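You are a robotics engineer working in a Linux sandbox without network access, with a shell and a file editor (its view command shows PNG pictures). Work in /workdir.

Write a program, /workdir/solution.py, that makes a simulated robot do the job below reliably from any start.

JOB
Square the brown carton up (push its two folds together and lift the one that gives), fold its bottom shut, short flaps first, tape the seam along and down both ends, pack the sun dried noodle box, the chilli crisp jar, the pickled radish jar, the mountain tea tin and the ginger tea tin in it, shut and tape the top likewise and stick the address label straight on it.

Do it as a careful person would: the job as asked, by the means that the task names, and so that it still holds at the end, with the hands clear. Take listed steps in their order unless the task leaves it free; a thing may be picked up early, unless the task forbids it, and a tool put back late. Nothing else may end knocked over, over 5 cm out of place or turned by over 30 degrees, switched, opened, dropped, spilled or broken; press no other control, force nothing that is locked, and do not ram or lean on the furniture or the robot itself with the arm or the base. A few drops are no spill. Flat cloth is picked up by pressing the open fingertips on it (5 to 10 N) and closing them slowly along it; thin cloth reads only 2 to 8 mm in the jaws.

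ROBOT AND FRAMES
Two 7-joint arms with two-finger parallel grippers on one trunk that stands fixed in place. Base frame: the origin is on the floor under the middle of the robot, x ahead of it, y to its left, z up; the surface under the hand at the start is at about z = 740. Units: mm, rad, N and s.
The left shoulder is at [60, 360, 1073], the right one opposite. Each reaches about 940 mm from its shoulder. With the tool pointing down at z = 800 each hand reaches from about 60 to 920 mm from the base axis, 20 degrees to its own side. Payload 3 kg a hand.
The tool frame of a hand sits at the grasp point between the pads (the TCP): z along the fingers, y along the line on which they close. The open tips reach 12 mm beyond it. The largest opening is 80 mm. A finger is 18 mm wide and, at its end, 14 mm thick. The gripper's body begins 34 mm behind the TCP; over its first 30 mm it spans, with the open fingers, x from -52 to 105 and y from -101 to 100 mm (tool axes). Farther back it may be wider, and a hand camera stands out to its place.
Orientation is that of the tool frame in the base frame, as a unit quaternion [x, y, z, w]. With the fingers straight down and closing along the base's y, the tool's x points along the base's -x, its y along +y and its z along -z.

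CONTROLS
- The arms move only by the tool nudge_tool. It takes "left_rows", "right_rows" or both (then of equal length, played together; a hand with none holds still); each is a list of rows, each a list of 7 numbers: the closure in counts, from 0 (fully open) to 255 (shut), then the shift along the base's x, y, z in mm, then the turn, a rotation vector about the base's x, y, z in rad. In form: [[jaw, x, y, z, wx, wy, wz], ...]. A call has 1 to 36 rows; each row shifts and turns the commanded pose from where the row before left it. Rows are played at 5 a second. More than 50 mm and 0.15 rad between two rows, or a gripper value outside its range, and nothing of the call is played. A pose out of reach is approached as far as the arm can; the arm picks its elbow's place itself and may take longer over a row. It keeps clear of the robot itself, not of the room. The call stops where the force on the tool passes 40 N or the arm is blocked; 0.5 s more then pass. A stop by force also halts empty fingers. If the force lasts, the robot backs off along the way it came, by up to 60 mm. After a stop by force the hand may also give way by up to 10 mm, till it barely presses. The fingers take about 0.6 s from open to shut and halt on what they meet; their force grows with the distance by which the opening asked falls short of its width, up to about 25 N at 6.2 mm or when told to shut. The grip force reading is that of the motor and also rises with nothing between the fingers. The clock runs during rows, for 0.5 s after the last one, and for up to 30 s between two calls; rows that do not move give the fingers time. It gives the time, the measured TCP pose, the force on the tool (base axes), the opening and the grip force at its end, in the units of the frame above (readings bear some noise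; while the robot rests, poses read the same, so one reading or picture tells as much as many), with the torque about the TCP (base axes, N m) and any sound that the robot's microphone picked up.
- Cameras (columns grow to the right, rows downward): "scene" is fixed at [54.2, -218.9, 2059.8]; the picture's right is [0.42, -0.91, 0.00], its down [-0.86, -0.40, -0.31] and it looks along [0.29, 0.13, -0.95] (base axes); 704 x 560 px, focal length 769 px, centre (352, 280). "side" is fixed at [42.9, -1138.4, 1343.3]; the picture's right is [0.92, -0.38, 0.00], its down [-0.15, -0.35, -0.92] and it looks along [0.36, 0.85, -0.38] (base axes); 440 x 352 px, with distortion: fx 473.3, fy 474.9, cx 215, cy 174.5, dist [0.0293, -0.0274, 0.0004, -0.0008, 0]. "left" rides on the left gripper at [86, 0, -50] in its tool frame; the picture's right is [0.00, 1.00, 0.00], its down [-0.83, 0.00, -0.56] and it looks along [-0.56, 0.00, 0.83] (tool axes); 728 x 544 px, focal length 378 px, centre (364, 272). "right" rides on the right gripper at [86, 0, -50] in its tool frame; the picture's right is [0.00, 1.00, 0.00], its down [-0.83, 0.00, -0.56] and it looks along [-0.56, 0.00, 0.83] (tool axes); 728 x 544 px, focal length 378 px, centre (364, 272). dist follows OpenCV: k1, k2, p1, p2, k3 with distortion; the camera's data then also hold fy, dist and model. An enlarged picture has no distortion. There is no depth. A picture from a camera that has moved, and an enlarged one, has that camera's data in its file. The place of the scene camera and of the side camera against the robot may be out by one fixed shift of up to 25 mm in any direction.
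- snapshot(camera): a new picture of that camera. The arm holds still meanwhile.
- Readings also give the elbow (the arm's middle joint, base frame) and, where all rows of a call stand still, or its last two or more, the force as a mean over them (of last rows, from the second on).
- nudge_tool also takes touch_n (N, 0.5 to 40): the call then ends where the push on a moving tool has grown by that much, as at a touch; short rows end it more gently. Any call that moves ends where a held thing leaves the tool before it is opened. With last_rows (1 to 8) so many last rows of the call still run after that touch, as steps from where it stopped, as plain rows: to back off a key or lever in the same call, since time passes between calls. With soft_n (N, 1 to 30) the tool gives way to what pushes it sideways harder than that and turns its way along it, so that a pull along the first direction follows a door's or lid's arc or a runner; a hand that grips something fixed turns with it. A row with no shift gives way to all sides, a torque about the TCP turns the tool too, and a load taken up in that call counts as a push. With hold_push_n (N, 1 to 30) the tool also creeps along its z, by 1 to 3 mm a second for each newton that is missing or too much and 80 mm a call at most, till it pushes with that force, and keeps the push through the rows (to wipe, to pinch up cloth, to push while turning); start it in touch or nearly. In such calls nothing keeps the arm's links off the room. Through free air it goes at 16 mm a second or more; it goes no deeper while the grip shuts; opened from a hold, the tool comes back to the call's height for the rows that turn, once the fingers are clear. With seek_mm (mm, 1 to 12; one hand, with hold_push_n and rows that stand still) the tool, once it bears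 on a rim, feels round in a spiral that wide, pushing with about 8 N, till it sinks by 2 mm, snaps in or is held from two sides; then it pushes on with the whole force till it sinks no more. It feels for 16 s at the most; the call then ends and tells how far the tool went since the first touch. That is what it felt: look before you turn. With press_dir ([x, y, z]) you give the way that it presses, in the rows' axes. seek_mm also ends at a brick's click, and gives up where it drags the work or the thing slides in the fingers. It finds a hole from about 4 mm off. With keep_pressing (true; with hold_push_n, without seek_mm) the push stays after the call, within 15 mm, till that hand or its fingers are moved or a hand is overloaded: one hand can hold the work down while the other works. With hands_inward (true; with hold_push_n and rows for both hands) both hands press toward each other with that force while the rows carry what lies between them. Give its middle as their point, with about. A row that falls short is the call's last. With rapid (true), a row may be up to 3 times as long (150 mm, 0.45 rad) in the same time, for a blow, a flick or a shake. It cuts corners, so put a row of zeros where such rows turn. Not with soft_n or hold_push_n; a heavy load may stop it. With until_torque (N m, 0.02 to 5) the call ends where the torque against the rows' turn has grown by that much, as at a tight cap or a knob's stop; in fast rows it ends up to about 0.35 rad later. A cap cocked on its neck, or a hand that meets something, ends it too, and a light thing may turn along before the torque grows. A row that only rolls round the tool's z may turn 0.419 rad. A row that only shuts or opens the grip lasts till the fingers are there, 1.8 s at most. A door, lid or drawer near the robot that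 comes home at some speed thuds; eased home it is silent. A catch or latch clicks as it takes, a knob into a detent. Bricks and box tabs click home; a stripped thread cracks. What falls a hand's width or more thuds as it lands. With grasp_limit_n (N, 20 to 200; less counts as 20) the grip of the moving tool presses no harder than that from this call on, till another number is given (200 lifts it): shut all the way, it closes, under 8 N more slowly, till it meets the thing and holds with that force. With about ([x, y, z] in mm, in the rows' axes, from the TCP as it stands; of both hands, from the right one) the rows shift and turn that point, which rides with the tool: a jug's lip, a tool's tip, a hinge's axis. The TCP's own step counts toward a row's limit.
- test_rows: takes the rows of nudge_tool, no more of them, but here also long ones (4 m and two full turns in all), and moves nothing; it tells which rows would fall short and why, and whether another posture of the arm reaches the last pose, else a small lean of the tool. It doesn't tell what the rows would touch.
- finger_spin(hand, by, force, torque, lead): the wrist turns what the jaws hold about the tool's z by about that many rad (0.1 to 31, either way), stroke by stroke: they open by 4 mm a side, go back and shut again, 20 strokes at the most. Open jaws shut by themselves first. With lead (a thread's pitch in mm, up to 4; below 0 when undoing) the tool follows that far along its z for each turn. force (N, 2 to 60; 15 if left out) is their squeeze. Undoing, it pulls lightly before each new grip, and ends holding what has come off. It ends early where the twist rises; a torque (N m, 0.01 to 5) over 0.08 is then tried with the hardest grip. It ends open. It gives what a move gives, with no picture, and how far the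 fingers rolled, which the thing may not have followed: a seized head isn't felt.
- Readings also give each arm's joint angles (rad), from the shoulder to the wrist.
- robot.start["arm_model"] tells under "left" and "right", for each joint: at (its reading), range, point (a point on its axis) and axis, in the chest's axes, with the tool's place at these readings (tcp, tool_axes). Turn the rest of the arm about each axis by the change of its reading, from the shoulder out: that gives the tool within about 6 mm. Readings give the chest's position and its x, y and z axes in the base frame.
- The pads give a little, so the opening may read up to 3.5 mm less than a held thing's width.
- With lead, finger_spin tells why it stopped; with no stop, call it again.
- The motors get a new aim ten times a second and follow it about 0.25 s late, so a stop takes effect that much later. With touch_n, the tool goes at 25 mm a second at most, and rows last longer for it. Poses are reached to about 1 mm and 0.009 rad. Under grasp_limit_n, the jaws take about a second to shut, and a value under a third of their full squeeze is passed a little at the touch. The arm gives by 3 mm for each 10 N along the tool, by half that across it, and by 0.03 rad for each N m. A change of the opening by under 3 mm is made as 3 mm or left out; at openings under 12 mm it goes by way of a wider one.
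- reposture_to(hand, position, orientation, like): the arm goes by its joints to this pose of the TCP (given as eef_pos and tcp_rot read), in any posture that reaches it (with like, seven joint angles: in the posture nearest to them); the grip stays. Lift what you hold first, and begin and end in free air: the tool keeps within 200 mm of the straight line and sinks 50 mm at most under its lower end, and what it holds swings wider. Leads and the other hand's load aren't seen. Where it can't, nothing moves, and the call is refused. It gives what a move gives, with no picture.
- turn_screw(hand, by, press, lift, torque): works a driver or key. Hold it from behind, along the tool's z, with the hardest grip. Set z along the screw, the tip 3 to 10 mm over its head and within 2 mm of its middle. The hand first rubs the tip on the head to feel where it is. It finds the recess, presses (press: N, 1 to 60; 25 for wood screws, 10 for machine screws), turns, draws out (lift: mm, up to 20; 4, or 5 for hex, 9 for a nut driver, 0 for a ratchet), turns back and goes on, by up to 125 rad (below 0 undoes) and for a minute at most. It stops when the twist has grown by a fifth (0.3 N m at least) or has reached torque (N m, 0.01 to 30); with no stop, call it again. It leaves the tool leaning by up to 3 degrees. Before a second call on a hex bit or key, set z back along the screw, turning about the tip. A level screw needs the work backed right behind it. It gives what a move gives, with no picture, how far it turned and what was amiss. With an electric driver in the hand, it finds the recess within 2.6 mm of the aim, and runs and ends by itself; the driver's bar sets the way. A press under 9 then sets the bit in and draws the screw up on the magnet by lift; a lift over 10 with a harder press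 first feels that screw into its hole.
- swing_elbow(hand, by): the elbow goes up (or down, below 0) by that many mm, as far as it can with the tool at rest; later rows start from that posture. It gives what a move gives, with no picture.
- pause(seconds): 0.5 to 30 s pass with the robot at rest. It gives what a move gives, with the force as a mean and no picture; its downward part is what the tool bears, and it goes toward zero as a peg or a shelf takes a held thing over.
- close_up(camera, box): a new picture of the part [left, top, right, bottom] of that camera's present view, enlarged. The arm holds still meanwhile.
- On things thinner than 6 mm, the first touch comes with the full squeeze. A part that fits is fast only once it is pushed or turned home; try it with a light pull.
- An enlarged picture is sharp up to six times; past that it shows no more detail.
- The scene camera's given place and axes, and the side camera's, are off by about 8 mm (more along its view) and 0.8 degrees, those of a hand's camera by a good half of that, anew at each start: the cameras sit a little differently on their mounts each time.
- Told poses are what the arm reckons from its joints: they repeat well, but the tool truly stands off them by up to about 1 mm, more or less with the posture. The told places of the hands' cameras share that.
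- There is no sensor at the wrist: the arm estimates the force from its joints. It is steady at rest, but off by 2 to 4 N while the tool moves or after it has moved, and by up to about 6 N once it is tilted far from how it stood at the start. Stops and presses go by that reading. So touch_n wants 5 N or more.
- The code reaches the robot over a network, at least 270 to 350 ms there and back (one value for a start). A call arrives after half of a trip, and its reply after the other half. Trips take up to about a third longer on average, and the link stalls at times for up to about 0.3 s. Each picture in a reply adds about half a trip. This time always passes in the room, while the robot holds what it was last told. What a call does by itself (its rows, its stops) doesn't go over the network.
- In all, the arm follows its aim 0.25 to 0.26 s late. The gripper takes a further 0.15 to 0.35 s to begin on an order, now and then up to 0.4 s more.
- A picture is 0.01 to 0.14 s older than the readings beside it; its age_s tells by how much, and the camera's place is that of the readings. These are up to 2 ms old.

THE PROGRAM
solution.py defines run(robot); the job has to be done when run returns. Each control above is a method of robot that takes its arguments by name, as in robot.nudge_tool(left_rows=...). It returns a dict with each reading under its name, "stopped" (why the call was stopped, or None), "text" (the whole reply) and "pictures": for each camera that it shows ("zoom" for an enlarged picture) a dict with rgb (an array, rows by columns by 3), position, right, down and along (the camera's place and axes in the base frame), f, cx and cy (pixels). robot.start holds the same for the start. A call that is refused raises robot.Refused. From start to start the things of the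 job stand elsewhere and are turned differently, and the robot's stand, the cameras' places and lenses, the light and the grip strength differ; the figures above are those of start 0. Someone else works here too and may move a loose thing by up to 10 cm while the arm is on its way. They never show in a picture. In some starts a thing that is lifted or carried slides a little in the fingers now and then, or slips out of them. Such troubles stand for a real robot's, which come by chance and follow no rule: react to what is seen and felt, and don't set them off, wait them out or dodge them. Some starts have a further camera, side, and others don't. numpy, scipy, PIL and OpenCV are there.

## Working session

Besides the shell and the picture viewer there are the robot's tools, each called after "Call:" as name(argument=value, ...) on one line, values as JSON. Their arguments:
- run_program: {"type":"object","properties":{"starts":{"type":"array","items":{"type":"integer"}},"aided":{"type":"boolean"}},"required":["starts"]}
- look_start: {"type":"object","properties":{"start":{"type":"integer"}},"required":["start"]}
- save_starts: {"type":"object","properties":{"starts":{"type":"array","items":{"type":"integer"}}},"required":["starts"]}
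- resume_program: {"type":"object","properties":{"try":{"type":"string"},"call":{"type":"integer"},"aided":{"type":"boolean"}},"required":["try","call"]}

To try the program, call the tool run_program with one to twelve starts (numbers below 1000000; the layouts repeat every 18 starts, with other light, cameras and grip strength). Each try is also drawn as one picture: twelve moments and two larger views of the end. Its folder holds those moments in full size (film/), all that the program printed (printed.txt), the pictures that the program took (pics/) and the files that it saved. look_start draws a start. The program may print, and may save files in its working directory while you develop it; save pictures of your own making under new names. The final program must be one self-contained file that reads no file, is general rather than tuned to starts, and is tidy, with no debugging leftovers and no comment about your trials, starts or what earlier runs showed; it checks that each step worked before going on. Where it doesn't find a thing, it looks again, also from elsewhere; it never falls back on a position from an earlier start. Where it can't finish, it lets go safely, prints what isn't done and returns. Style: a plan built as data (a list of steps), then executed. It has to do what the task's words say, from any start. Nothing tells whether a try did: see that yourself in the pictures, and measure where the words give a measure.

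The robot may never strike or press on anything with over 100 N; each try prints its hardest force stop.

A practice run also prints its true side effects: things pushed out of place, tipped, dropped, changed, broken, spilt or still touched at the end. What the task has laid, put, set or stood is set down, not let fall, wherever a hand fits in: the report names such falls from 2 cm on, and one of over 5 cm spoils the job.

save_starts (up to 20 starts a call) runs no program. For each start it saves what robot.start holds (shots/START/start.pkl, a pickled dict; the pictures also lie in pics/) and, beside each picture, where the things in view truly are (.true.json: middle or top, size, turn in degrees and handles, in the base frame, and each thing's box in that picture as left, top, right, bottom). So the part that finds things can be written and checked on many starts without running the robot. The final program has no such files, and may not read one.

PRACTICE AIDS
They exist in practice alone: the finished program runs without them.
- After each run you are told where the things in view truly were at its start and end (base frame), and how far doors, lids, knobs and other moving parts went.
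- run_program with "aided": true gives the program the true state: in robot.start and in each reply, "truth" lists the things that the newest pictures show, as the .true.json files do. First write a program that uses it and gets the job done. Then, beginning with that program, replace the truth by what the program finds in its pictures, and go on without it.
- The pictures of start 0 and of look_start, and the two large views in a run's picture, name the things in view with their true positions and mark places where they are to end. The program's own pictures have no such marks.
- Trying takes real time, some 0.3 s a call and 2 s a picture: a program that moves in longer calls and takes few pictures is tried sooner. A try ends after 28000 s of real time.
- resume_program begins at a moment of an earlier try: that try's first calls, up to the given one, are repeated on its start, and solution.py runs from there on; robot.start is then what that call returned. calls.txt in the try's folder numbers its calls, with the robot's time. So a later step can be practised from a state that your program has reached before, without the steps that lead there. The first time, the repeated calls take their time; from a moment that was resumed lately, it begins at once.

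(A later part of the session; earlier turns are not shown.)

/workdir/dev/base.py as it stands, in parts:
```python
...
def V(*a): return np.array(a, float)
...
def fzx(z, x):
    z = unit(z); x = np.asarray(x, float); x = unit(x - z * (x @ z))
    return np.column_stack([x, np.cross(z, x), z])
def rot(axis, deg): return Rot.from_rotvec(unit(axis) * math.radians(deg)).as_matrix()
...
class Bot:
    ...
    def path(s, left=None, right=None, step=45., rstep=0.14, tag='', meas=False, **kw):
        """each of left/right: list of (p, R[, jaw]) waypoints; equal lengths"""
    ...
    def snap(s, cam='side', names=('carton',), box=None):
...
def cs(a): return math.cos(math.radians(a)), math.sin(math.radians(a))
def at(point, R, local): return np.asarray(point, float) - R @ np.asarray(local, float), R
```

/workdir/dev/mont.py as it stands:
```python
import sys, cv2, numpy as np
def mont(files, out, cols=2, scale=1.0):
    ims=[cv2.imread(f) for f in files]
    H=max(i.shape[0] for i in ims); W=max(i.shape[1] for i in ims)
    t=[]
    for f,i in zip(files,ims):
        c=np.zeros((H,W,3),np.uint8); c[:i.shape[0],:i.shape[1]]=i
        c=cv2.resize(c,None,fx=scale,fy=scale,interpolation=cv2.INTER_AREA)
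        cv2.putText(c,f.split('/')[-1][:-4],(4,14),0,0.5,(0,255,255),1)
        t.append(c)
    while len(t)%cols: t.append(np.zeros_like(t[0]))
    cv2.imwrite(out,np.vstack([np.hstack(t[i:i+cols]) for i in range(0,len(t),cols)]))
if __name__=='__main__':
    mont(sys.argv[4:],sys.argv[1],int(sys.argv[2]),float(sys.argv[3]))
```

Call:
resume_program(try="runs/016_start11", call=1, aided=true)

```text
start 11: the program ran to its end; ended at 40 s after 28 calls; force stops 0; side effects: none; picture: runs/017_start11/film.png
truly, at the start (base frame, mm): brown carton middle [378.0, -52.0, 742.0], turned -90.0 degrees; sun dried noodle box middle [630.0, -45.0, 760.0], turned -90.0 degrees; brown carton inside top [336.0, -52.0, 813.0], turned -90.0 degrees; chilli crisp jar middle [311.0, 208.0, 772.0], turned -33.0 degrees; pickled radish jar middle [332.0, 110.0, 772.0], turned 99.0 degrees; mountain tea tin middle [460.0, 184.0, 774.0], turned -88.0 degrees; ginger tea tin middle [518.0, 116.0, 774.0], turned -79.0 degrees; address label middle [625.0, 143.0, 815.0], turned -86.0 degrees; carton leaflet middle [774.0, -150.0, 873.0], turned -90.0 degrees; brown carton back top flap middle [462.0, -192.0, 751.0], turned to 0.0 degrees (shut 90.0, open 0.0); red tape gun middle [500.0, -369.0, 769.0], turned 7.0 degrees; brown carton right top flap middle [458.0, -222.0, 744.0], turned to -0.0 degrees (shut 90.0, open 0.0); brown carton front top flap middle [461.0, -52.0, 742.0], turned to 0.0 degrees (shut 90.0, open 0.0); brown carton left top flap middle [457.0, -22.0, 748.0], turned to 0.0 degrees (shut 90.0, open 0.0); brown carton back wall middle [378.0, -192.0, 751.0], turned to 178.0 degrees (shut 90.0, open 0.0); brown carton right wall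 middle [378.0, -222.0, 744.0], turned to 2.0 degrees (shut 90.0, open 0.0)
truly, at the end (base frame, mm): sun dried noodle box middle [630.0, -45.0, 760.0], turned -90.0 degrees; brown carton inside top [336.0, -51.0, 813.0], turned -90.0 degrees; chilli crisp jar middle [311.0, 208.0, 772.0], turned -33.0 degrees; pickled radish jar middle [332.0, 110.0, 772.0], turned 99.0 degrees; mountain tea tin middle [460.0, 184.0, 774.0], turned -88.0 degrees; ginger tea tin middle [518.0, 116.0, 774.0], turned -79.0 degrees; address label middle [625.0, 143.0, 815.0], turned -86.0 degrees; brown carton right wall middle [379.0, -221.0, 744.0], turned to 2.0 degrees (shut 90.0, open 0.0); brown carton left wall middle [378.0, -20.0, 748.0], turned to 2.0 degrees (shut 90.0, open 0.0); brown carton back wall middle [379.0, -190.0, 751.0], turned to 178.0 degrees (shut 90.0, open 0.0); brown carton right bottom flap middle [299.0, -221.0, 744.0], turned to 0.0 degrees (shut 90.0, open 0.0); brown carton left top flap middle [458.0, -20.0, 748.0], turned to 0.0 degrees (shut 90.0, open 0.0); brown carton right top flap middle [459.0, -220.0, 744.0], turned to -0.0 degrees (shut 90.0, open 0.0); brown carton left bottom flap middle [298.0, -21.0, 748.0], turned to 0.0 degrees (shut 90.0, open 0.0); brown carton back bottom flap middle [295.0, -191.0, 751.0], turned to 0.0 degrees (shut 90.0, open 0.0); brown carton back top flap middle [462.0, -190.0, 751.0], turned to 0.0 degrees (shut 90.0, open 0.0)
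truly, parts that move: brown carton back top flap turns from 90 (shut) to 0 (open) degrees: 0 at the start, 0 to 0 on the way, 0 at the end; brown carton right top flap turns from 90 (shut) to 0 (open) degrees: -0 at the start, -0 to -0 on the way, -0 at the end; brown carton front top flap turns from 90 (shut) to 0 (open) degrees: 0 at the start, 0 to 0 on the way, 0 at the end; brown carton left top flap turns from 90 (shut) to 0 (open) degrees: 0 at the start, 0 to 0 on the way, 0 at the end; brown carton back wall turns from 90 (shut) to 0 (open) degrees: 178 at the start, 174.2 to 178 on the way, 178 at the end; brown carton right wall turns from 90 (shut) to 0 (open) degrees: 2 at the start, 2 to 5.8 on the way, 2 at the end; brown carton left wall turns from 90 (shut) to 0 (open) degrees: 2 at the start, 2 to 5.8 on the way, 2 at the end; brown carton left bottom flap turns from 90 (shut) to 0 (open) degrees: 0 at the start, 0 to 0 on the way, 0 at the end
0.0 
    off left [ 0.3 10.9 -2.3] 0.025
    off right [-1.5 -9.2 -1.3] 0.021
   SNAP C inside [336.0, -52.0, 818.0] y-90.0 tNone; C left wall 2.0
 t 17.3 | l [378.2  55.7 770.2] F[ 3.  26.8 -0.8] w0.0 | r [ 376.5 -297.5  754.7] F[ -1.9 -27.5   1.8] w0.0 
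    off left [ 0.2 11.5 -2.4] 0.025
    off right [-1.5 -9.1 -1.3] 0.021
   SNAP C inside [336.0, -53.0, 823.0] y-90.0 tNone; C left wall 2.0
   SNAP C inside [336.0, -53.0, 823.0] y-90.0 tNone; C left wall 2.0
 t 20.6 | l [378.3  56.2 756.1] F[1.4 9.3 1.2] w0.0 | r [ 377.2 -297.9  756.2] F[ -0.7 -10.2   4.7] w0.0 
    off left [0.3 4.5 0.9] 0.01
    off right [-0.8 -3.3  0.2] 0.012
 t 22.0 | l [378.1  60.4 756. ] F[ 0.7 -0.3 -0.3] w0.0 | r [ 378.  -301.9  756.5] F[ 0.3 -1.1  0.4] w0.0 
 t 23.5 | l [378.2  61.8 779.9] F[ 3.   0.1 -2.3] w0.0 | r [ 377.7 -302.7  780.7] F[ 1.1 -2.1  0.2] w0.0 
 t 25.3 | l [377.8  61.7 754.8] F[ 1.2 -0.4  0.9] w0.0 | r [ 377.8 -302.3  756.3] F[ 0.6 -1.2  0.4] w0.0 
 t 27.8 | l [378.5  57.3 754.6] F[ 2.  27.2  6.9] w0.0 | r [ 377.2 -298.1  756.3] F[  1.7 -30.9   5.7] w0.0 
    off left [ 0.5 10.8  0.6] 0.022
    off right [ -0.8 -10.    0.3] 0.021
 t 29.2 | l [378.9  57.6 755.8] F[ 2.5 26.   0.5] w0.0 | r [ 376.6 -297.8  755.3] F[  0.9 -29.7   3.3] w0.0 
    off left [ 0.9 11.2 -1.7] 0.022
    off right [-1.4 -9.7 -0.7] 0.021
   SNAP C inside [336.0, -51.0, 814.0] y-90.0 tNone; C left wall 2.0
 t 31.2 | l [378.   57.7 759. ] F[ 1.1 27.  -0.4] w0.0 | r [ 376.7 -297.4  754.6] F[ -0.3 -28.2   2.8] w0.0 
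    off left [ 0.  11.4 -2. ] 0.022
    off right [-1.3 -9.2 -1.4] 0.021
   SNAP C inside [336.0, -52.0, 816.0] y-90.0 tNone; C left wall 2.6
 t 33.1 | l [378.4  57.2 762.8] F[ 2.1 26.5 -2.1] w0.0 | r [ 376.6 -297.8  754.6] F[  0.7 -29.7   1.3] w0.0 
    off left [ 0.4 11.1 -1.6] 0.025
    off right [-1.4 -9.5 -1.4] 0.021
   SNAP C inside [336.0, -53.0, 817.0] y-90.0 tNone; C left wall 3.7
 t 35.5 | l [378.5  57.  770.1] F[ 1.1 28.3  0.1] w0.0 | r [ 376.6 -298.2  754.9] F[  0.7 -30.3   1.3] w0.0 
    off left [ 0.5 11.5 -1.3] 0.025
    off right [-1.4 -9.8 -1.1] 0.019
   SNAP C inside [336.0, -56.0, 821.0] y-90.0 tNone; C left wall 5.8
   SNAP C inside [336.0, -56.0, 821.0] y-90.0 tNone; C left wall 5.8
 t 38.8 | l [378.1  57.8 754.7] F[1.8 9.8 0.7] w0.0 | r [ 377.1 -298.   756.2] F[ -0.9 -12.3   2.5] w0.0 
    off left [0.1 4.8 0.7] 0.011
    off right [-0.9 -3.4  0.2] 0.012
 t 40.3 | l [378.4  62.1 754.9] F[ 1.1 -1.2 -0.5] w0.0 | r [ 377.8 -302.1  756.3] F[ 0.7 -0.9 -0.1] w0.0
```

```bash
cd /workdir; cat dev/base.py > solution.py; cat >> solution.py <<'E'
def run(robot):
    b = Bot(robot)
    b.show = lambda tag='': None
    import builtins
    O = V(378, -122, 740)
    def stage(hl, hr, pre, ll, lr):
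        RL = rot(X, ll) @ fzx(-Z, Y); RR = rot(X, -lr) @ fzx(-Z, -Y)
        t = lambda l: max(0, math.tan(math.radians(l)) * 6)
        dz = lambda l: max(0, 16 * math.sin(math.radians(-l)))
        return at(O + V(0, 170 + t(ll) - pre, 2 + hl + dz(ll)), RL, [-8, 0, 12]), at(O + V(0, -170 - t(lr) + pre, 2 + hr + dz(lr)), RR, [-8, 0, 12])
    def go(*e, step=3):
        L, R = stage(*e); b.path(left=[L], right=[R], step=step)
    def ang():
        r = robot.snapshot(camera='scene'); T = {t['name']: t for t in r['truth']}
        w = T.get('brown carton left wall') or T.get('brown carton right wall')
        return w and w['now'], T['brown carton inside']['top']
    for hl, hr in ((14, 0), (0, 14)):
      for ll, lr in ((0, 0), (15, 15), (0, 15), (-8, -8)):
        go(25, 25, -5, ll, lr, step=15); go(0, 0, -5, ll, lr, step=10)
        go(0, 0, 5, ll, lr); go(hl, hr, 5, ll, lr)
        out = []
        for pre in (5, 6.5, 8, 9.5, 11, 12.5):
            go(hl, hr, pre, ll, lr); a = ang()
            out.append('%.0f:%s/%s' % ((b.last['left_force'][1] - b.last['right_force'][1]) / 2, a[0], a[1][2]))
            if a[0] and a[0] > 3 or b.last['stopped']: break
        print('RES', hl, hr, ll, lr, out)
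        go(0, 0, 4, ll, lr); go(0, 0, -5, ll, lr); print('RES   after', ang())
E
```

```text
(no output)
```

Call:
resume_program(try="runs/016_start11", call=1, aided=true)

```text
start 11: the program ran to its end; ended at 144 s after 128 calls; force stops 0; side effects: none; picture: runs/018_start11/film.png
truly, at the start (base frame, mm): brown carton middle [378.0, -52.0, 742.0], turned -90.0 degrees; sun dried noodle box middle [630.0, -45.0, 760.0], turned -90.0 degrees; brown carton inside top [336.0, -52.0, 813.0], turned -90.0 degrees; chilli crisp jar middle [311.0, 208.0, 772.0], turned -33.0 degrees; pickled radish jar middle [332.0, 110.0, 772.0], turned 99.0 degrees; mountain tea tin middle [460.0, 184.0, 774.0], turned -88.0 degrees; ginger tea tin middle [518.0, 116.0, 774.0], turned -79.0 degrees; address label middle [625.0, 143.0, 815.0], turned -86.0 degrees; carton leaflet middle [774.0, -150.0, 873.0], turned -90.0 degrees; brown carton back top flap middle [462.0, -192.0, 751.0], turned to 0.0 degrees (shut 90.0, open 0.0); red tape gun middle [500.0, -369.0, 769.0], turned 7.0 degrees; brown carton right top flap middle [458.0, -222.0, 744.0], turned to -0.0 degrees (shut 90.0, open 0.0); brown carton front top flap middle [461.0, -52.0, 742.0], turned to 0.0 degrees (shut 90.0, open 0.0); brown carton left top flap middle [457.0, -22.0, 748.0], turned to 0.0 degrees (shut 90.0, open 0.0); brown carton back wall middle [378.0, -192.0, 751.0], turned to 178.0 degrees (shut 90.0, open 0.0); brown carton right wall middle [378.0, -222.0, 744.0], turned to 2.0 degrees (shut 90.0, open 0.0)
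truly, at the end (base frame, mm): sun dried noodle box middle [630.0, -45.0, 760.0], turned -90.0 degrees; brown carton inside top [336.0, -52.0, 813.0], turned -90.0 degrees; chilli crisp jar middle [311.0, 208.0, 772.0], turned -33.0 degrees; pickled radish jar middle [332.0, 112.0, 772.0], turned 99.0 degrees; mountain tea tin middle [460.0, 184.0, 774.0], turned -88.0 degrees; ginger tea tin middle [518.0, 116.0, 774.0], turned -79.0 degrees; address label middle [625.0, 143.0, 815.0], turned -86.0 degrees; brown carton left wall middle [378.0, -21.0, 748.0], turned to 2.0 degrees (shut 90.0, open 0.0); brown carton right wall middle [378.0, -222.0, 744.0], turned to 2.0 degrees (shut 90.0, open 0.0); brown carton back wall middle [378.0, -191.0, 751.0], turned to 178.0 degrees (shut 90.0, open 0.0); brown carton left top flap middle [458.0, -22.0, 748.0], turned to 0.0 degrees (shut 90.0, open 0.0); brown carton right bottom flap middle [298.0, -222.0, 744.0], turned to -0.0 degrees (shut 90.0, open 0.0); brown carton left bottom flap middle [298.0, -21.0, 748.0], turned to 0.0 degrees (shut 90.0, open 0.0); brown carton right top flap middle [458.0, -222.0, 744.0], turned to -0.0 degrees (shut 90.0, open 0.0); brown carton back bottom flap middle [294.0, -191.0, 750.0], turned to 0.1 degrees (shut 90.0, open 0.0); brown carton front top flap middle [462.0, -52.0, 742.0], turned to 0.0 degrees (shut 90.0, open 0.0)
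truly, parts that move: brown carton back top flap turns from 90 (shut) to 0 (open) degrees: 0 at the start, 0 to 0.1 on the way, 0.1 at the end; brown carton right top flap turns from 90 (shut) to 0 (open) degrees: -0 at the start, -0 to -0 on the way, -0 at the end; brown carton front top flap turns from 90 (shut) to 0 (open) degrees: 0 at the start, 0 to 0 on the way, 0 at the end; brown carton left top flap turns from 90 (shut) to 0 (open) degrees: 0 at the start, 0 to 0 on the way, 0 at the end; brown carton back wall turns from 90 (shut) to 0 (open) degrees: 178 at the start, 174.1 to 178 on the way, 178 at the end; brown carton right wall turns from 90 (shut) to 0 (open) degrees: 2 at the start, 2 to 5.9 on the way, 2 at the end; brown carton left wall turns from 90 (shut) to 0 (open) degrees: 2 at the start, 2 to 5.9 on the way, 2 at the end; brown carton left bottom flap turns from 90 (shut) to 0 (open) degrees: 0 at the start, 0 to 0 on the way, 0 at the end
.011
    off right [-0.7 -5.6  0.6] 0.016
RES 0 14 0 0 ['18:2.1/816.0', '21:5.9/813.0']
    off left [0.2 4.7 2.7] 0.008
    off right [-0.1 -3.9  4.1] 0.01
RES   after (2.0, [336.0, -51.0, 813.0])
    off left [0.6 6.  1.5] 0.011
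    off right [-0.7 -4.6  0.7] 0.009
    off left [0.6 6.1 1.4] 0.011
    off right [-1.2 -3.6 -0.4] 0.009
    off left [0.6 6.1 1.4] 0.011
    off right [-1.3 -3.7 -0.5] 0.009
    off left [0.5 7.4 1.4] 0.016
    off right [-1.  -5.2 -0.5] 0.011
    off left [0.5 8.8 1.4] 0.019
    off right [-1.3 -6.7 -0.7] 0.014
    off left [ 0.5 10.2  1.4] 0.021
    off right [-1.6 -8.4 -1.1] 0.015
    off left [ 0.6 11.8  1.4] 0.023
    off right [-2.3 -9.8 -0.9] 0.02
    off left [ 0.6 13.3  1.4] 0.028
    off right [ -1.9 -11.2  -1.2] 0.02
RES 0 14 15 15 ['15:2.0/817.0', '19:2.0/817.0', '24:2.0/817.0', '26:2.0/817.0', '31:2.0/817.0', '35:2.0/817.0']
    off left [0.4 4.8 1.4] 0.011
    off right [-0.8 -3.9  0.7] 0.011
RES   after (2.0, [336.0, -51.0, 813.0])
    off left [0.7 6.  1.9] 0.012
    off right [-1.  -5.3  0.7] 0.013
    off left [0.7 6.2 1.9] 0.013
    off right [-1.3 -4.6  0. ] 0.011
    off left [0.7 6.1 1.9] 0.013
    off right [-1.3 -4.7 -0.1] 0.011
    off left [0.7 7.5 1.9] 0.015
    off right [-1.3 -6.2 -0.1] 0.013
    off left [0.8 8.9 2. ] 0.016
    off right [-1.6 -7.7 -0.5] 0.018
    off left [ 0.8 10.4  1.9] 0.017
    off right [-1.6 -9.1 -1.2] 0.02
    off left [ 0.8 12.   2. ] 0.02
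    off right [ -1.9 -10.4  -0.5] 0.022
    off left [ 0.9 13.4  2. ] 0.026
    off right [ -2.3 -11.8  -0.9] 0.025
RES 0 14 0 15 ['16:2.0/817.0', '20:2.0/817.0', '26:2.0/817.0', '29:2.0/817.0', '32:2.0/817.0', '37:2.0/817.0']
    off left [0.8 5.  1.9] 0.008
    off right [-1.3 -4.3  0.8] 0.013
RES   after (2.0, [335.0, -51.0, 813.0])
    off left [0.5 5.3 2.4] 0.01
    off right [ 0.  -4.5  1.6] 0.009
    off left [0.6 5.6 2.1] 0.011
    off right [ 0.3 -4.   2. ] 0.01
    off left [0.5 5.5 2.2] 0.01
    off right [ 0.3 -4.1  2. ] 0.01
    off left [0.3 7.  2.1] 0.014
    off right [ 0.2 -5.4  2.1] 0.01
    off left [0.5 8.4 2.2] 0.016
    off right [ 0.4 -6.8  2.1] 0.014
    off left [ 0.9 10.   2.5] 0.019
    off right [ 1.2 -8.1  2. ] 0.015
    off left [ 0.7 -0.9  4.6] 0.006
    off left [ 1.  -0.6  4.5] 0.006
RES 0 14 -8 -8 ['16:2.0/818.0', '24:2.0/818.0', '27:2.0/818.0', '31:2.0/818.0', '1:2.0/813.0', '1:2.0/813.0']
    off left [ 0.6 -4.7  7.5] 0.014
    off right [-0.1  3.6  6.8] 0.009
RES   after (2.0, [336.0, -52.0, 813.0])
```

```bash
cd /workdir; grep RES runs/018_start11/printed.txt
```

```text
RES 14 0 0 0 ['16:5.6/820.0']
RES   after (2.0, [335.0, -52.0, 813.0])
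RES 14 0 15 15 ['14:2.0/822.0', '18:2.0/822.0', '23:2.0/821.0', '27:2.0/821.0', '31:2.0/820.0', '33:2.0/820.0']
RES   after (2.0, [335.0, -51.0, 813.0])
RES 14 0 0 15 ['18:2.0/822.0', '22:2.0/822.0', '26:5.1/819.0']
RES   after (2.0, [334.0, -52.0, 813.0])
RES 14 0 -8 -8 ['17:2.0/824.0', '20:2.0/823.0', '24:2.0/824.0', '29:2.0/823.0', '32:2.0/824.0', '38:2.0/823.0']
RES   after (2.0, [335.0, -52.0, 814.0])
RES 0 14 0 0 ['18:2.1/816.0', '21:5.9/813.0']
RES   after (2.0, [336.0, -51.0, 813.0])
RES 0 14 15 15 ['15:2.0/817.0', '19:2.0/817.0', '24:2.0/817.0', '26:2.0/817.0', '31:2.0/817.0', '35:2.0/817.0']
RES   after (2.0, [336.0, -51.0, 813.0])
RES 0 14 0 15 ['16:2.0/817.0', '20:2.0/817.0', '26:2.0/817.0', '29:2.0/817.0', '32:2.0/817.0', '37:2.0/817.0']
RES   after (2.0, [335.0, -51.0, 813.0])
RES 0 14 -8 -8 ['16:2.0/818.0', '24:2.0/818.0', '27:2.0/818.0', '31:2.0/818.0', '1:2.0/813.0', '1:2.0/813.0']
RES   after (2.0, [336.0, -52.0, 813.0])
```

```bash
cd /workdir; cat > dev/sq.py <<'E'
def square(b, O, yaw, snap=True):
    """O: flat centre on the table"""
    F = rot(Z, yaw)
    W = lambda p, R: (O + F @ p, F @ R)
    def stage(a, pre):
        c, s = cs(a)
        shift = min(100, 0.9 * 200 * (cs(2)[0] - c))
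        C = V(0, -170 + shift, 4); A = C + V(0, 140 + 200 * c, 200 * s)
        RL = fzx(-Z, -Y)
        d = np.interp(a, [2, 60], [9, 14])
        L = at(A + V(0, 4 * s - pre, -d), RL, [8, 0, 12])
        RR = fzx(-Z, -Y)
        p = at(C + V(0, 0, -2), RR, [-8, 0, 12])[0]
        n = V(0, -s, c)
        need = max([4 * s] + [(4 - (p + RR @ V(*o) - C) @ n) / s for o in ((-52, 0, -42), (-52, 0, -80)) if a > 30])
        return W(*L), W(p + Y * (pre - need), RR)
    def run1(lst, **kw):
        w = [stage(*e) for e in lst]
        b.path(left=[e[0] for e in w], right=[e[1] for e in w], **kw)
    L, R = stage(2, -6)
    b.path(left=[(L[0] + 150 * Z, L[1], 120), (L[0] + 15 * Z, L[1])], right=[(R[0] + 150 * Z, R[1], 120), (R[0] + 15 * Z, R[1])])
    run1([(2, -6)], step=5)
    run1([(2, 9.5)], step=2)
    run1([(a, np.interp(a, [2, 5, 11, 20], [9.5, 9.5, 4.5, 2.5])) for a in np.arange(2.7, 20, .7)])
    if snap: b.snap('side', ('left wall', 'inside'), box=[60, 130, 320, 340])
    for a0, a1 in ((20, 45), (45, 60), (60, 75), (75, 90)):
        run1([(a, 2.) for a in np.linspace(a0, a1, 11)[1:]], tag=str(a1))
        if snap: b.snap('side', ('left wall', 'inside'), box=[60, 130, 320, 340])
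    run1([(90, -5)], step=2)
    run1([(90, -25)], step=5)
    if snap: b.snap('side', ('left wall', 'inside'), box=[60, 130, 320, 340])
E
cat dev/base.py dev/sq.py > solution.py; cat >> solution.py <<'E'
def run(robot):
    b = Bot(robot)
    square(b, V(378, -122, 740), 0)
    b.path(left=[(b.cmd['left'][0] + V(0, 100, 50), None)], right=[(b.cmd['right'][0] + V(0, -30, 200), None)])
    b.snap('scene', ('carton',))
E
```

```text
(no output)
```

Call:
run_program(starts=[11], aided=true)

```text
start 11: the program ran to its end; ended at 36 s after 18 calls; force stops 3, the hardest at 48 N; side effects: none; picture: runs/019_start11/film.png
truly, at the start (base frame, mm): brown carton middle [378.0, -52.0, 742.0], turned -90.0 degrees; sun dried noodle box middle [630.0, -45.0, 760.0], turned -90.0 degrees; brown carton inside top [336.0, -52.0, 813.0], turned -90.0 degrees; chilli crisp jar middle [311.0, 208.0, 772.0], turned -33.0 degrees; pickled radish jar middle [332.0, 110.0, 772.0], turned 99.0 degrees; mountain tea tin middle [460.0, 184.0, 774.0], turned -88.0 degrees; ginger tea tin middle [518.0, 116.0, 774.0], turned -79.0 degrees; address label middle [625.0, 143.0, 815.0], turned -86.0 degrees; carton leaflet middle [774.0, -150.0, 873.0], turned -90.0 degrees; brown carton back top flap middle [462.0, -192.0, 751.0], turned to 0.0 degrees (shut 90.0, open 0.0); red tape gun middle [500.0, -369.0, 769.0], turned 7.0 degrees; brown carton right top flap middle [458.0, -222.0, 744.0], turned to -0.0 degrees (shut 90.0, open 0.0); brown carton front top flap middle [461.0, -52.0, 742.0], turned to 0.0 degrees (shut 90.0, open 0.0); brown carton left top flap middle [457.0, -22.0, 748.0], turned to 0.0 degrees (shut 90.0, open 0.0); brown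 carton back wall middle [378.0, -192.0, 751.0], turned to 178.0 degrees (shut 90.0, open 0.0); brown carton right wall middle [378.0, -222.0, 744.0], turned to 2.0 degrees (shut 90.0, open 0.0)
truly, at the end (base frame, mm): sun dried noodle box middle [630.0, -45.0, 760.0], turned -90.0 degrees; brown carton inside top [335.0, -30.0, 814.0], turned -89.0 degrees; chilli crisp jar middle [311.0, 208.0, 772.0], turned -33.0 degrees; pickled radish jar middle [332.0, 110.0, 772.0], turned 99.0 degrees; mountain tea tin middle [460.0, 184.0, 774.0], turned -88.0 degrees; ginger tea tin middle [518.0, 116.0, 774.0], turned -79.0 degrees; address label middle [625.0, 143.0, 815.0], turned -86.0 degrees; brown carton back wall middle [379.0, -151.0, 815.0], turned to 150.1 degrees (shut 90.0, open 0.0); brown carton right wall middle [380.0, -191.0, 777.0], turned to 29.9 degrees (shut 90.0, open 0.0); brown carton back bottom flap middle [296.0, -152.0, 815.0], turned to 1.2 degrees (shut 90.0, open 0.0); brown carton right bottom flap middle [300.0, -192.0, 777.0], turned to 0.6 degrees (shut 90.0, open 0.0); brown carton left wall middle [377.0, 11.0, 780.0], turned to 29.9 degrees (shut 90.0, open 0.0); brown carton back top flap middle [463.0, -149.0, 815.0], turned to 0.0 degrees (shut 90.0, open 0.0); brown carton right top flap middle [460.0, -190.0, 777.0], turned to 0.1 degrees (shut 90.0, open 0.0); brown carton left top flap middle [457.0, 12.0, 780.0], turned to 0.2 degrees (shut 90.0, open 0.0); brown carton left bottom flap middle [297.0, 9.0, 780.0], turned to 1.5 degrees (shut 90.0, open 0.0)
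truly, parts that move: brown carton back top flap turns from 90 (shut) to 0 (open) degrees: 0 at the start, 0 to 0 on the way, 0 at the end; brown carton right top flap turns from 90 (shut) to 0 (open) degrees: -0 at the start, -0 to 0.1 on the way, 0.1 at the end; brown carton front top flap turns from 90 (shut) to 0 (open) degrees: 0 at the start, 0 to 0 on the way, 0 at the end; brown carton left top flap turns from 90 (shut) to 0 (open) degrees: 0 at the start, 0 to 0.2 on the way, 0.2 at the end; brown carton back wall turns from 90 (shut) to 0 (open) degrees: 178 at the start, 104.1 to 178 on the way, 150.1 at the end; brown carton right wall turns from 90 (shut) to 0 (open) degrees: 2 at the start, 2 to 75.9 on the way, 29.9 at the end; brown carton left wall turns from 90 (shut) to 0 (open) degrees: 2 at the start, 2 to 75.9 on the way, 29.9 at the end; brown carton left bottom flap turns from 90 (shut) to 0 (open) degrees: 0 at the start, 0 to 1.5 on the way, 1.5 at the end
f left [0.8 4.  2.5] 0.006
    off right [-0.5 -5.9 -1.1] 0.007
   SNAP C inside [336.0, -74.0, 862.0] y-90.0 tNone; C left wall 43.2
60 t 21.1 | l [378.1  49.7 916. ] F[1.1 8.6 3.5] w42.2 | r [ 378.4 -229.8  755.1] F[ -1.2 -11.8   1.8] w42.2 
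    off right [ 0.4 -3.1  1.1] 0.017
   SNAP C inside [336.0, -74.0, 866.0] y-90.0 tNone; C left wall 53.3
75 t 24.6 | l [379.6  18.8 942.7] F[0.8 4.  5.1] w41.8 | r [ 378.8 -227.5  761.8] F[ 3.2 -5.6  1.7] w42.2 stopped in row 10 (right hand): the force on the tool passed its limit at 45 N (the readings are from after the stop); the commanded pose is now the measured one
    >> stops so far: 1, the hardest at 45 N
    off left [1.6 9.2 7.5] 0.014
    off right [0.8 4.7 7.8] 0.069
   SNAP C inside [336.0, -89.0, 862.0] y-91.0 tNone; C left wall 69.1
90 t 26.8 | l [380.4   2.8 947.3] F[-1.2  5.1  4.9] w42.2 | r [ 379.  -239.3  758.7] F[ 1.7 -4.2  2.2] w42.2 stopped in row 4 (left hand): the force on the tool passed its limit at 48 N (the readings are from after the stop); the commanded pose is now the measured one
    >> the right forearm leant on something, up to 17 N
    >> stops so far: 2, the hardest at 48 N
    off left [ 2.4 44.8  5.3] 0.012
    off right [1.  6.7 4.7] 0.021
   SNAP C inside [337.0, -101.0, 859.0] y-91.0 tNone; C left wall 73.4
 t 30.9 | l [385.2 -10.1 950.3] F[1.1 6.  1.3] w42.2 | r [ 378.1 -248.1  757.8] F[-1.  -1.3  3.3] w42.2 stopped in row 14 (left hand): the force on the tool passed its limit at 46 N (the readings are from after the stop); the commanded pose is now the measured one
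    >> the right forearm leant on something, up to 34 N
    >> hardest press of base, trunk or arm so far: 33 N
    >> stops so far: 3, the hardest at 48 N
    off left [ 7.2 24.9  8.3] 0.038
    off right [0.1 4.9 3.8] 0.012
 t 33.0 | l [377.8 -16.  942.2] F[2.2 1.5 1.4] w42.2 | r [ 377.5 -273.2  753.3] F[ 0.5 -1.5  1.2] w42.2 
    >> hardest press of base, trunk or arm so far: 33 N
    >> stops so far: 3, the hardest at 48 N
   SNAP C inside [336.0, -127.0, 864.0] y-90.0 tNone; C left wall 67.3
 t 35.4 | l [378.   84.1 991.6] F[ 1.5 -1.5 -0.7] w42.2 | r [ 377.9 -303.7  953.3] F[ 1.  -0.3 -0.9] w42.2 
    >> hardest press of base, trunk or arm so far: 33 N
    >> stops so far: 3, the hardest at 48 N
   SNAP C back bottom 1.2; C back top 0.0; C back wall 150.1; C inside [335.0, -30.0, 814.0] y-89.0 tNone; C left bottom 1.5; C left top 0.2; C left wall 29.9; C right bottom 0.6; C right top 0.1; C right wall 29.9
```

```bash
cd /workdir; cat > dev/tip.py <<'E'
def tip(b, cen, half, cen2, grip, r0=-45, e=30, jaw=140, pre=3.5, outline=None, snap=None):
    """cen: carton centre; half: half width across the hands; grip: (x, z) of the contact from the centre; outline: corners (x, z) from the centre"""
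    def pose(phi, c, gap, up=0):
        Q = rot(Y, phi); out = {}
        for h, sg in (('left', 1), ('right', -1)):
            ce, se = cs(e)
            R = Q @ rot(Y, r0) @ fzx(V(0, -sg * ce, -se), Z)
            out[h] = at(c + Q @ V(grip[0], sg * (half + gap), grip[1]) + up * Z, R, [8, 0, 12]) + (jaw,)
        return out
    def run(lst, **kw):
        b.path(left=[p['left'] for p in lst], right=[p['right'] for p in lst], **kw)
    run([pose(0, cen, 40, 90), pose(0, cen, 25), pose(0, cen, 8)])
    run([pose(0, cen, -pre)], step=3)
    lst = []
    for phi in np.linspace(0, 90, 16):
        c = cen + (cen2 - cen) * phi / 90
        c[2] = 740 + 10 - min((rot(Y, phi) @ V(x, 0, z))[2] for x, z in outline)
        lst.append(pose(phi, c, -pre))
    run(lst[:8], step=20)
    if snap: snap()
    run(lst[8:], step=20)
    if snap: snap()
    run([pose(90, cen2 + 1 * Z, -pre)], step=3)
    run([pose(90, cen2, 10)], step=3)
    run([pose(90, cen2, 40, 10), pose(90, cen2, 80, 110)])
E
cat dev/base.py dev/tip.py > solution.py; cat >> solution.py <<'E'
def run(robot):
    b = Bot(robot)
    snap = lambda: b.snap('side', ('carton',), box=[40, 100, 330, 340])
    b.path(left=[(b.cmd['left'][0] + V(0, 8, 0), None), (b.cmd['left'][0] + V(0, 20, 200), None)], right=[(b.cmd['right'][0] + V(0, -10, 0), None), (b.cmd['right'][0] + V(0, -60, 80), None)])
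    snap()
    tip(b, V(378, -50, 814), 104, V(440, -110, 856), (-15, 30), outline=[(x, z) for x in (-116, 116) for z in (-74, 74)], snap=snap)
    snap()
    b.snap('scene', ('carton',))
E
cat runs/015_start11/calls.txt | tail -19 | head -9
```

```text
18 37.8 s nudge_tool
19 40.1 s nudge_tool
20 45.6 s nudge_tool
21 48.4 s nudge_tool
22 48.8 s close_up
23 51.8 s nudge_tool
24 52.2 s close_up
25 55.2 s nudge_tool
26 55.6 s close_up
```

Call:
resume_program(try="runs/015_start11", call=23, aided=true)

```text
start 11: the program ran to its end; ended at 73 s after 13 calls; force stops 0; side effects: none; picture: runs/020_start11/film.png
truly, at the start (base frame, mm): brown carton middle [378.0, -52.0, 742.0], turned -90.0 degrees; sun dried noodle box middle [630.0, -45.0, 760.0], turned -90.0 degrees; brown carton inside top [336.0, -52.0, 813.0], turned -90.0 degrees; chilli crisp jar middle [311.0, 208.0, 772.0], turned -33.0 degrees; pickled radish jar middle [332.0, 110.0, 772.0], turned 99.0 degrees; mountain tea tin middle [460.0, 184.0, 774.0], turned -88.0 degrees; ginger tea tin middle [518.0, 116.0, 774.0], turned -79.0 degrees; address label middle [625.0, 143.0, 815.0], turned -86.0 degrees; carton leaflet middle [774.0, -150.0, 873.0], turned -90.0 degrees; brown carton back top flap middle [462.0, -192.0, 751.0], turned to 0.0 degrees (shut 90.0, open 0.0); red tape gun middle [500.0, -369.0, 769.0], turned 7.0 degrees; brown carton right top flap middle [458.0, -222.0, 744.0], turned to -0.0 degrees (shut 90.0, open 0.0); brown carton front top flap middle [461.0, -52.0, 742.0], turned to 0.0 degrees (shut 90.0, open 0.0); brown carton left top flap middle [457.0, -22.0, 748.0], turned to 0.0 degrees (shut 90.0, open 0.0); brown carton back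 wall middle [378.0, -192.0, 751.0], turned to 178.0 degrees (shut 90.0, open 0.0); brown carton right wall middle [378.0, -222.0, 744.0], turned to 2.0 degrees (shut 90.0, open 0.0)
truly, at the end (base frame, mm): brown carton middle [389.0, 29.0, 742.0], turned -94.0 degrees; sun dried noodle box middle [630.0, -45.0, 760.0], turned -90.0 degrees; brown carton inside top [347.0, 33.0, 813.0], turned -94.0 degrees; chilli crisp jar middle [311.0, 208.0, 772.0], turned -33.0 degrees; pickled radish jar middle [371.0, 237.0, 772.0], turned 101.0 degrees; mountain tea tin middle [442.0, 225.0, 774.0], turned -90.0 degrees; ginger tea tin middle [505.0, 225.0, 774.0], turned -90.0 degrees; address label middle [625.0, 143.0, 815.0], turned -86.0 degrees; brown carton left top flap middle [472.0, 61.0, 776.0], turned to 0.0 degrees (shut 90.0, open 0.0); brown carton left wall middle [392.0, 67.0, 776.0], turned to 26.3 degrees (shut 90.0, open 0.0); brown carton right top flap middle [456.0, -140.0, 773.0], turned to -0.0 degrees (shut 90.0, open 0.0); brown carton back top flap middle [463.0, -102.0, 808.0], turned to 0.0 degrees (shut 90.0, open 0.0); brown carton back wall middle [379.0, -96.0, 808.0], turned to 153.7 degrees (shut 90.0, open 0.0); brown carton front top flap middle [472.0, 23.0, 742.0], turned to 0.0 degrees (shut 90.0, open 0.0); brown carton right wall middle [376.0, -134.0, 773.0], turned to 26.3 degrees (shut 90.0, open 0.0); red tape gun middle [500.0, -369.0, 769.0], turned 7.0 degrees
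truly, parts that move: brown carton back top flap turns from 90 (shut) to 0 (open) degrees: 0 at the start, 0 to 0 on the way, 0 at the end; brown carton right top flap turns from 90 (shut) to 0 (open) degrees: -0 at the start, -0 to -0 on the way, -0 at the end; brown carton front top flap turns from 90 (shut) to 0 (open) degrees: 0 at the start, 0 to 0 on the way, 0 at the end; brown carton left top flap turns from 90 (shut) to 0 (open) degrees: 0 at the start, 0 to 0 on the way, 0 at the end; brown carton back wall turns from 90 (shut) to 0 (open) degrees: 178 at the start, 90.1 to 178 on the way, 153.7 at the end; brown carton right wall turns from 90 (shut) to 0 (open) degrees: 2 at the start, 2 to 89.9 on the way, 26.3 at the end; brown carton left wall turns from 90 (shut) to 0 (open) degrees: 2 at the start, 2 to 90 on the way, 26.3 at the end; brown carton left bottom flap turns from 90 (shut) to 0 (open) degrees: 0 at the start, 0 to 0 on the way, 0 at the end
F[-0.4  2.5 -0.2] w36.1 
 t 62.8 | l [363.9  63.5 842. ] F[ 2.1 -1.  -0.6] w36.1 | r [ 362.  -163.7  842. ] F[0.4 0.5 1.1] w36.1 
 t 65.3 | l [417.2  35.7 913.1] F[-0.3 -0.7 -0.9] w36.1 | r [ 413.5 -191.9  912.4] F[1.2 1.3 0.3] w36.1 
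    off right [-2.4  1.  -1.6] 0.004
   SNAP C [389.0, 29.0, 742.0] y-94.0 t0; C back top 0.0; C back wall 153.7; C front top 0.0; C inside [347.0, 33.0, 813.0] y-94.0 tNone; C left bottom 0.0; C left top 0.0; C left wall 26.3; C right top -0.0; C right wall 26.3
 t 67.7 | l [448.   16.6 907.7] F[ 1.3 -1.6 -0.9] w36.1 | r [ 450.1 -211.9  904.5] F[1.2 3.6 0.6] w36.1 
    >> left hand out of reach, approached as far as the arm can: row 5 (row 5: joint 5, 6 at its end (1 is at the shoulder); short by 5.0 mm and 0.052 rad)
    off left [-21.3  11.7  27.4] 0.372
    off right [-19.2  13.   24.2] 0.311
   SNAP C [389.0, 29.0, 742.0] y-94.0 t0; C back top 0.0; C back wall 153.7; C front top 0.0; C inside [347.0, 33.0, 813.0] y-94.0 tNone; C left bottom 0.0; C left top 0.0; C left wall 26.3; C right top -0.0; C right wall 26.3
 t 69.5 | l [447.5  15.6 904.4] F[1.3 0.3 0. ] w36.1 | r [ 452.  -213.1  900.4] F[-0.8  3.9 -0.2] w36.1 
    >> left hand out of reach, approached as far as the arm can: row 2 (row 2: joint 5, 6 at its end (1 is at the shoulder); short by 4.0 mm and 0.035 rad)
    off left [-21.8  10.7  33.1] 0.355
    off right [-17.3  11.8  29.1] 0.268
 t 70.7 | l [447.2  15.7 901.9] F[0.1 0.1 0.5] w36.1 | r [ 454.2 -217.3  896. ] F[2.3 2.7 2.6] w36.1 
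    >> left hand out of reach, approached as far as the arm can: row 2 (row 2: joint 5, 6 at its end (1 is at the shoulder); short by 4.0 mm and 0.035 rad)
    off left [-22.1  -2.7  31.6] 0.337
    off right [-15.1  21.1  25.7] 0.234
 t 71.7 | l [446.7  16.3 900.9] F[ 1.7 -0.5 -1.5] w36.1 | r [ 459.2 -234.   891.2] F[0.6 3.7 0.6] w36.1 
    >> left hand out of reach, approached as far as the arm can: row 1 (row 1: joint 5, 6 at its end (1 is at the shoulder); short by 14.0 mm and 0.105 rad)
    off left [-22.6 -72.1 -79.4] 0.325
    off right [-10.1  74.4 -89.1] 0.152
   SNAP C [389.0, 29.0, 742.0] y-94.0 t0; C back top 0.0; C back wall 153.7; C front top 0.0; C inside [347.0, 33.0, 813.0] y-94.0 tNone; C left top 0.0; C left wall 26.3; C right top -0.0; C right wall 26.3
   SNAP C [389.0, 29.0, 742.0] y-94.0 t0; C back top 0.0; C back wall 153.7; C front top 0.0; C inside [347.0, 33.0, 813.0] y-94.0 tNone; C left top 0.0; C left wall 26.3; C right top -0.0; C right wall 26.3
```

```bash
cd /workdir; R=runs/015_start11/pics; ls $R | grep png; python3 dev/mont.py pics/m.png 3 0.9 $(ls $R/*zoom.png | tail -7 | head -7)
```

```text
030_zoom.png
033_zoom.png
035_zoom.png
038_zoom.png
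040_zoom.png
043_zoom.png
045_zoom.png
048_zoom.png
```

View /workdir/pics/m.png

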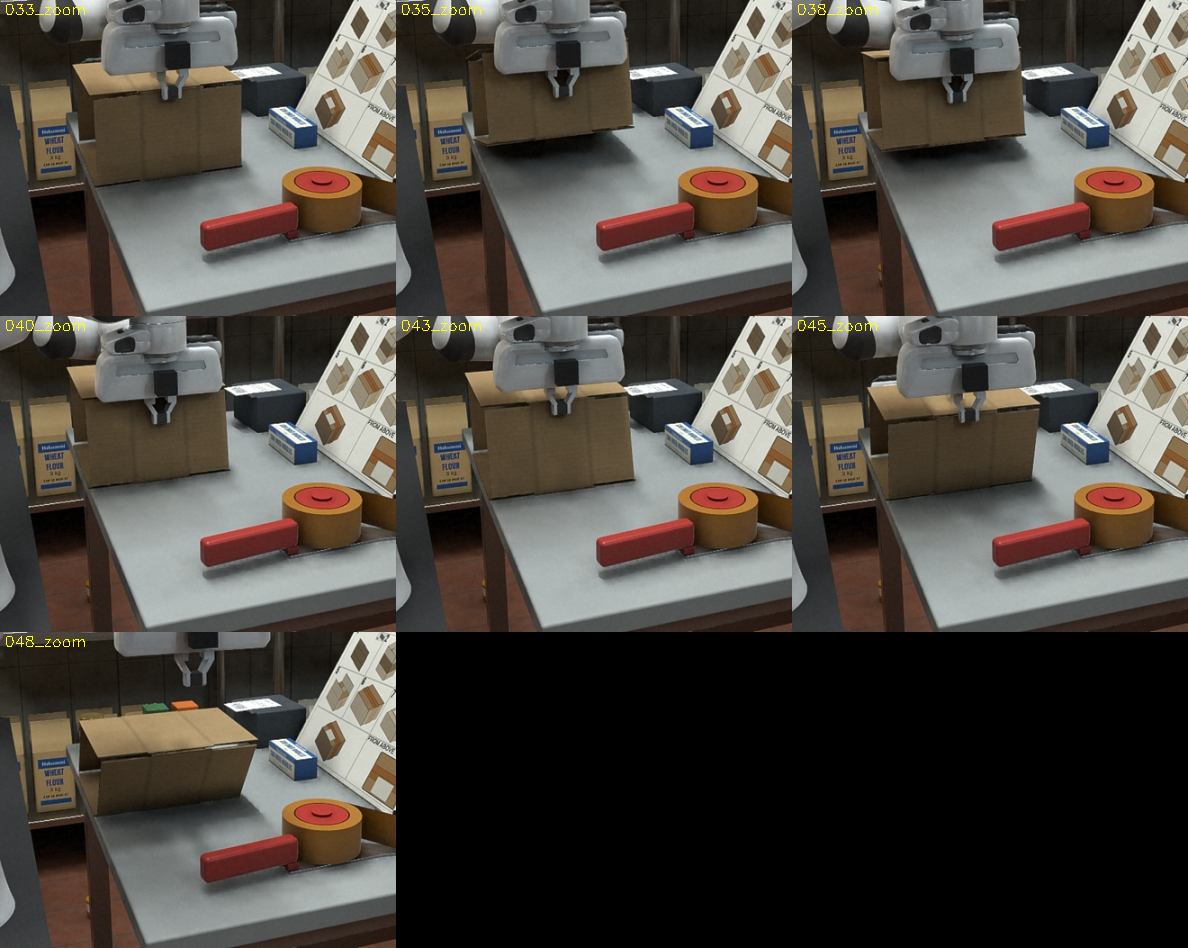

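```bash
cd /workdir; head -8 runs/020_start11/printed.txt | cut -c1-420; grep -v "off " runs/019_start11/printed.txt | cut -c1-200 | head -14
```

```text
 t 54.1 | l [378.7 112.8 954.7] F[ 0.1 -0.4 -1.5] w0.0 | r [ 378.1 -221.6  965.9] F[-0.5 -0.8  0.1] w0.0 
   SNAP C [378.0, 3.0, 742.0] y-90.0 t0; C back bottom 0.0; C back top 0.0; C back wall 145.3; C inside [336.0, 3.0, 813.0] y-90.0 tNone; C left bottom 0.0; C left top 0.0; C left wall 34.7; C right top -0.0; C right wall 34.7
 t 61.2 | l [364.7  74.7 842.2] F[ 1.   0.8 -1.5] w36.1 | r [ 362.  -175.8  841.8] F[-0.4  2.5 -0.2] w36.1 
 t 62.8 | l [363.9  63.5 842. ] F[ 2.1 -1.  -0.6] w36.1 | r [ 362.  -163.7  842. ] F[0.4 0.5 1.1] w36.1 
 t 65.3 | l [417.2  35.7 913.1] F[-0.3 -0.7 -0.9] w36.1 | r [ 413.5 -191.9  912.4] F[1.2 1.3 0.3] w36.1 
    off right [-2.4  1.  -1.6] 0.004
   SNAP C [389.0, 29.0, 742.0] y-94.0 t0; C back top 0.0; C back wall 153.7; C front top 0.0; C inside [347.0, 33.0, 813.0] y-94.0 tNone; C left bottom 0.0; C left top 0.0; C left wall 26.3; C right top -0.0; C right wall 26.3
 t 67.7 | l [448.   16.6 907.7] F[ 1.3 -1.6 -0.9] w36.1 | r [ 450.1 -211.9  904.5] F[1.2 3.6 0.6] w36.1 
 t 4.4 | l [377.5  61.6 768.9] F[ 1.5 -0.2 -0.7] w42.2 | r [ 378.6 -306.7  769. ] F[ 0.6 -2.2  0.2] w42.2 
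 t 5.9 | l [377.1  61.6 754.3] F[ 0.  -2.7  0.1] w42.2 | r [ 378.2 -306.1  754. ] F[0.4 0.3 0.5] w42.2 
 t 8.3 | l [378.3  57.3 753.7] F[ 1.6 25.9  5.4] w42.2 | r [ 378.  -299.1  753.9] F[  0.4 -28.7   3.2] w42.2 
 t 14.2 | l [378.4  56.8 812.5] F[ 0.6 10.7  1.1] w42.2 | r [ 377.6 -292.3  753.5] F[  1.3 -12.2  -0.5] w42.2 
   SNAP C inside [336.0, -67.0, 839.0] y-90.0 tNone; C left wall 18.6
45 t 17.6 | l [378.8  54.9 887.2] F[ 1.  15.4  9.9] w42.2 | r [ 377.5 -254.1  752.9] F[  0.4 -19.1  -0.9] w42.2 
   SNAP C inside [336.0, -74.0, 862.0] y-90.0 tNone; C left wall 43.2
60 t 21.1 | l [378.1  49.7 916. ] F[1.1 8.6 3.5] w42.2 | r [ 378.4 -229.8  755.1] F[ -1.2 -11.8   1.8] w42.2 
   SNAP C inside [336.0, -74.0, 866.0] y-90.0 tNone; C left wall 53.3
75 t 24.6 | l [379.6  18.8 942.7] F[0.8 4.  5.1] w41.8 | r [ 378.8 -227.5  761.8] F[ 3.2 -5.6  1.7] w42.2 stopped in row 10 (right hand): the force on the tool passed its limit at 45 N (the readings a
    >> stops so far: 1, the hardest at 45 N
   SNAP C inside [336.0, -89.0, 862.0] y-91.0 tNone; C left wall 69.1
90 t 26.8 | l [380.4   2.8 947.3] F[-1.2  5.1  4.9] w42.2 | r [ 379.  -239.3  758.7] F[ 1.7 -4.2  2.2] w42.2 stopped in row 4 (left hand): the force on the tool passed its limit at 48 N (the readings 
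    >> the right forearm leant on something, up to 17 N
```

```bash
cd /workdir; ls pics | head -50; ls runs/002_start0/pics runs/003_start0/pics | head -60
```

```text
lay.png
m.png
m2.png
scenes0.png
scenes1.png
scenes2.png
runs/002_start0/pics:
000_left.json
000_left.png
000_right.json
000_right.png
000_scene.json
000_scene.png
000_side.json
000_side.png
003_right.json
003_right.png
004_zoom.json
004_zoom.png
007_right.json
007_right.png
008_side.json
008_side.png
009_zoom.json
009_zoom.png
011_scene.json
011_scene.png
012_zoom.json
012_zoom.png
013_zoom.json
013_zoom.png
014_zoom.json
014_zoom.png
015_zoom.json
015_zoom.png

runs/003_start0/pics:
000_left.json
000_left.png
000_right.json
000_right.png
000_scene.json
000_scene.png
000_side.json
000_side.png
006_right.json
006_right.png
011_right.json
011_right.png
012_zoom.json
012_zoom.png
017_right.json
017_right.png
018_zoom.json
018_zoom.png
023_right.json
023_right.png
024_zoom.json
024_zoom.png
029_right.json
029_right.png
034_right.json
034_right.png
035_zoom.json
035_zoom.png
```

```bash
cd /workdir; R=runs/002_start0/pics; python3 dev/mont.py pics/m.png 2 0.9 $R/003_right.png $R/004_zoom.png $R/012_zoom.png $R/013_zoom.png
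```

```text
(no output)
```

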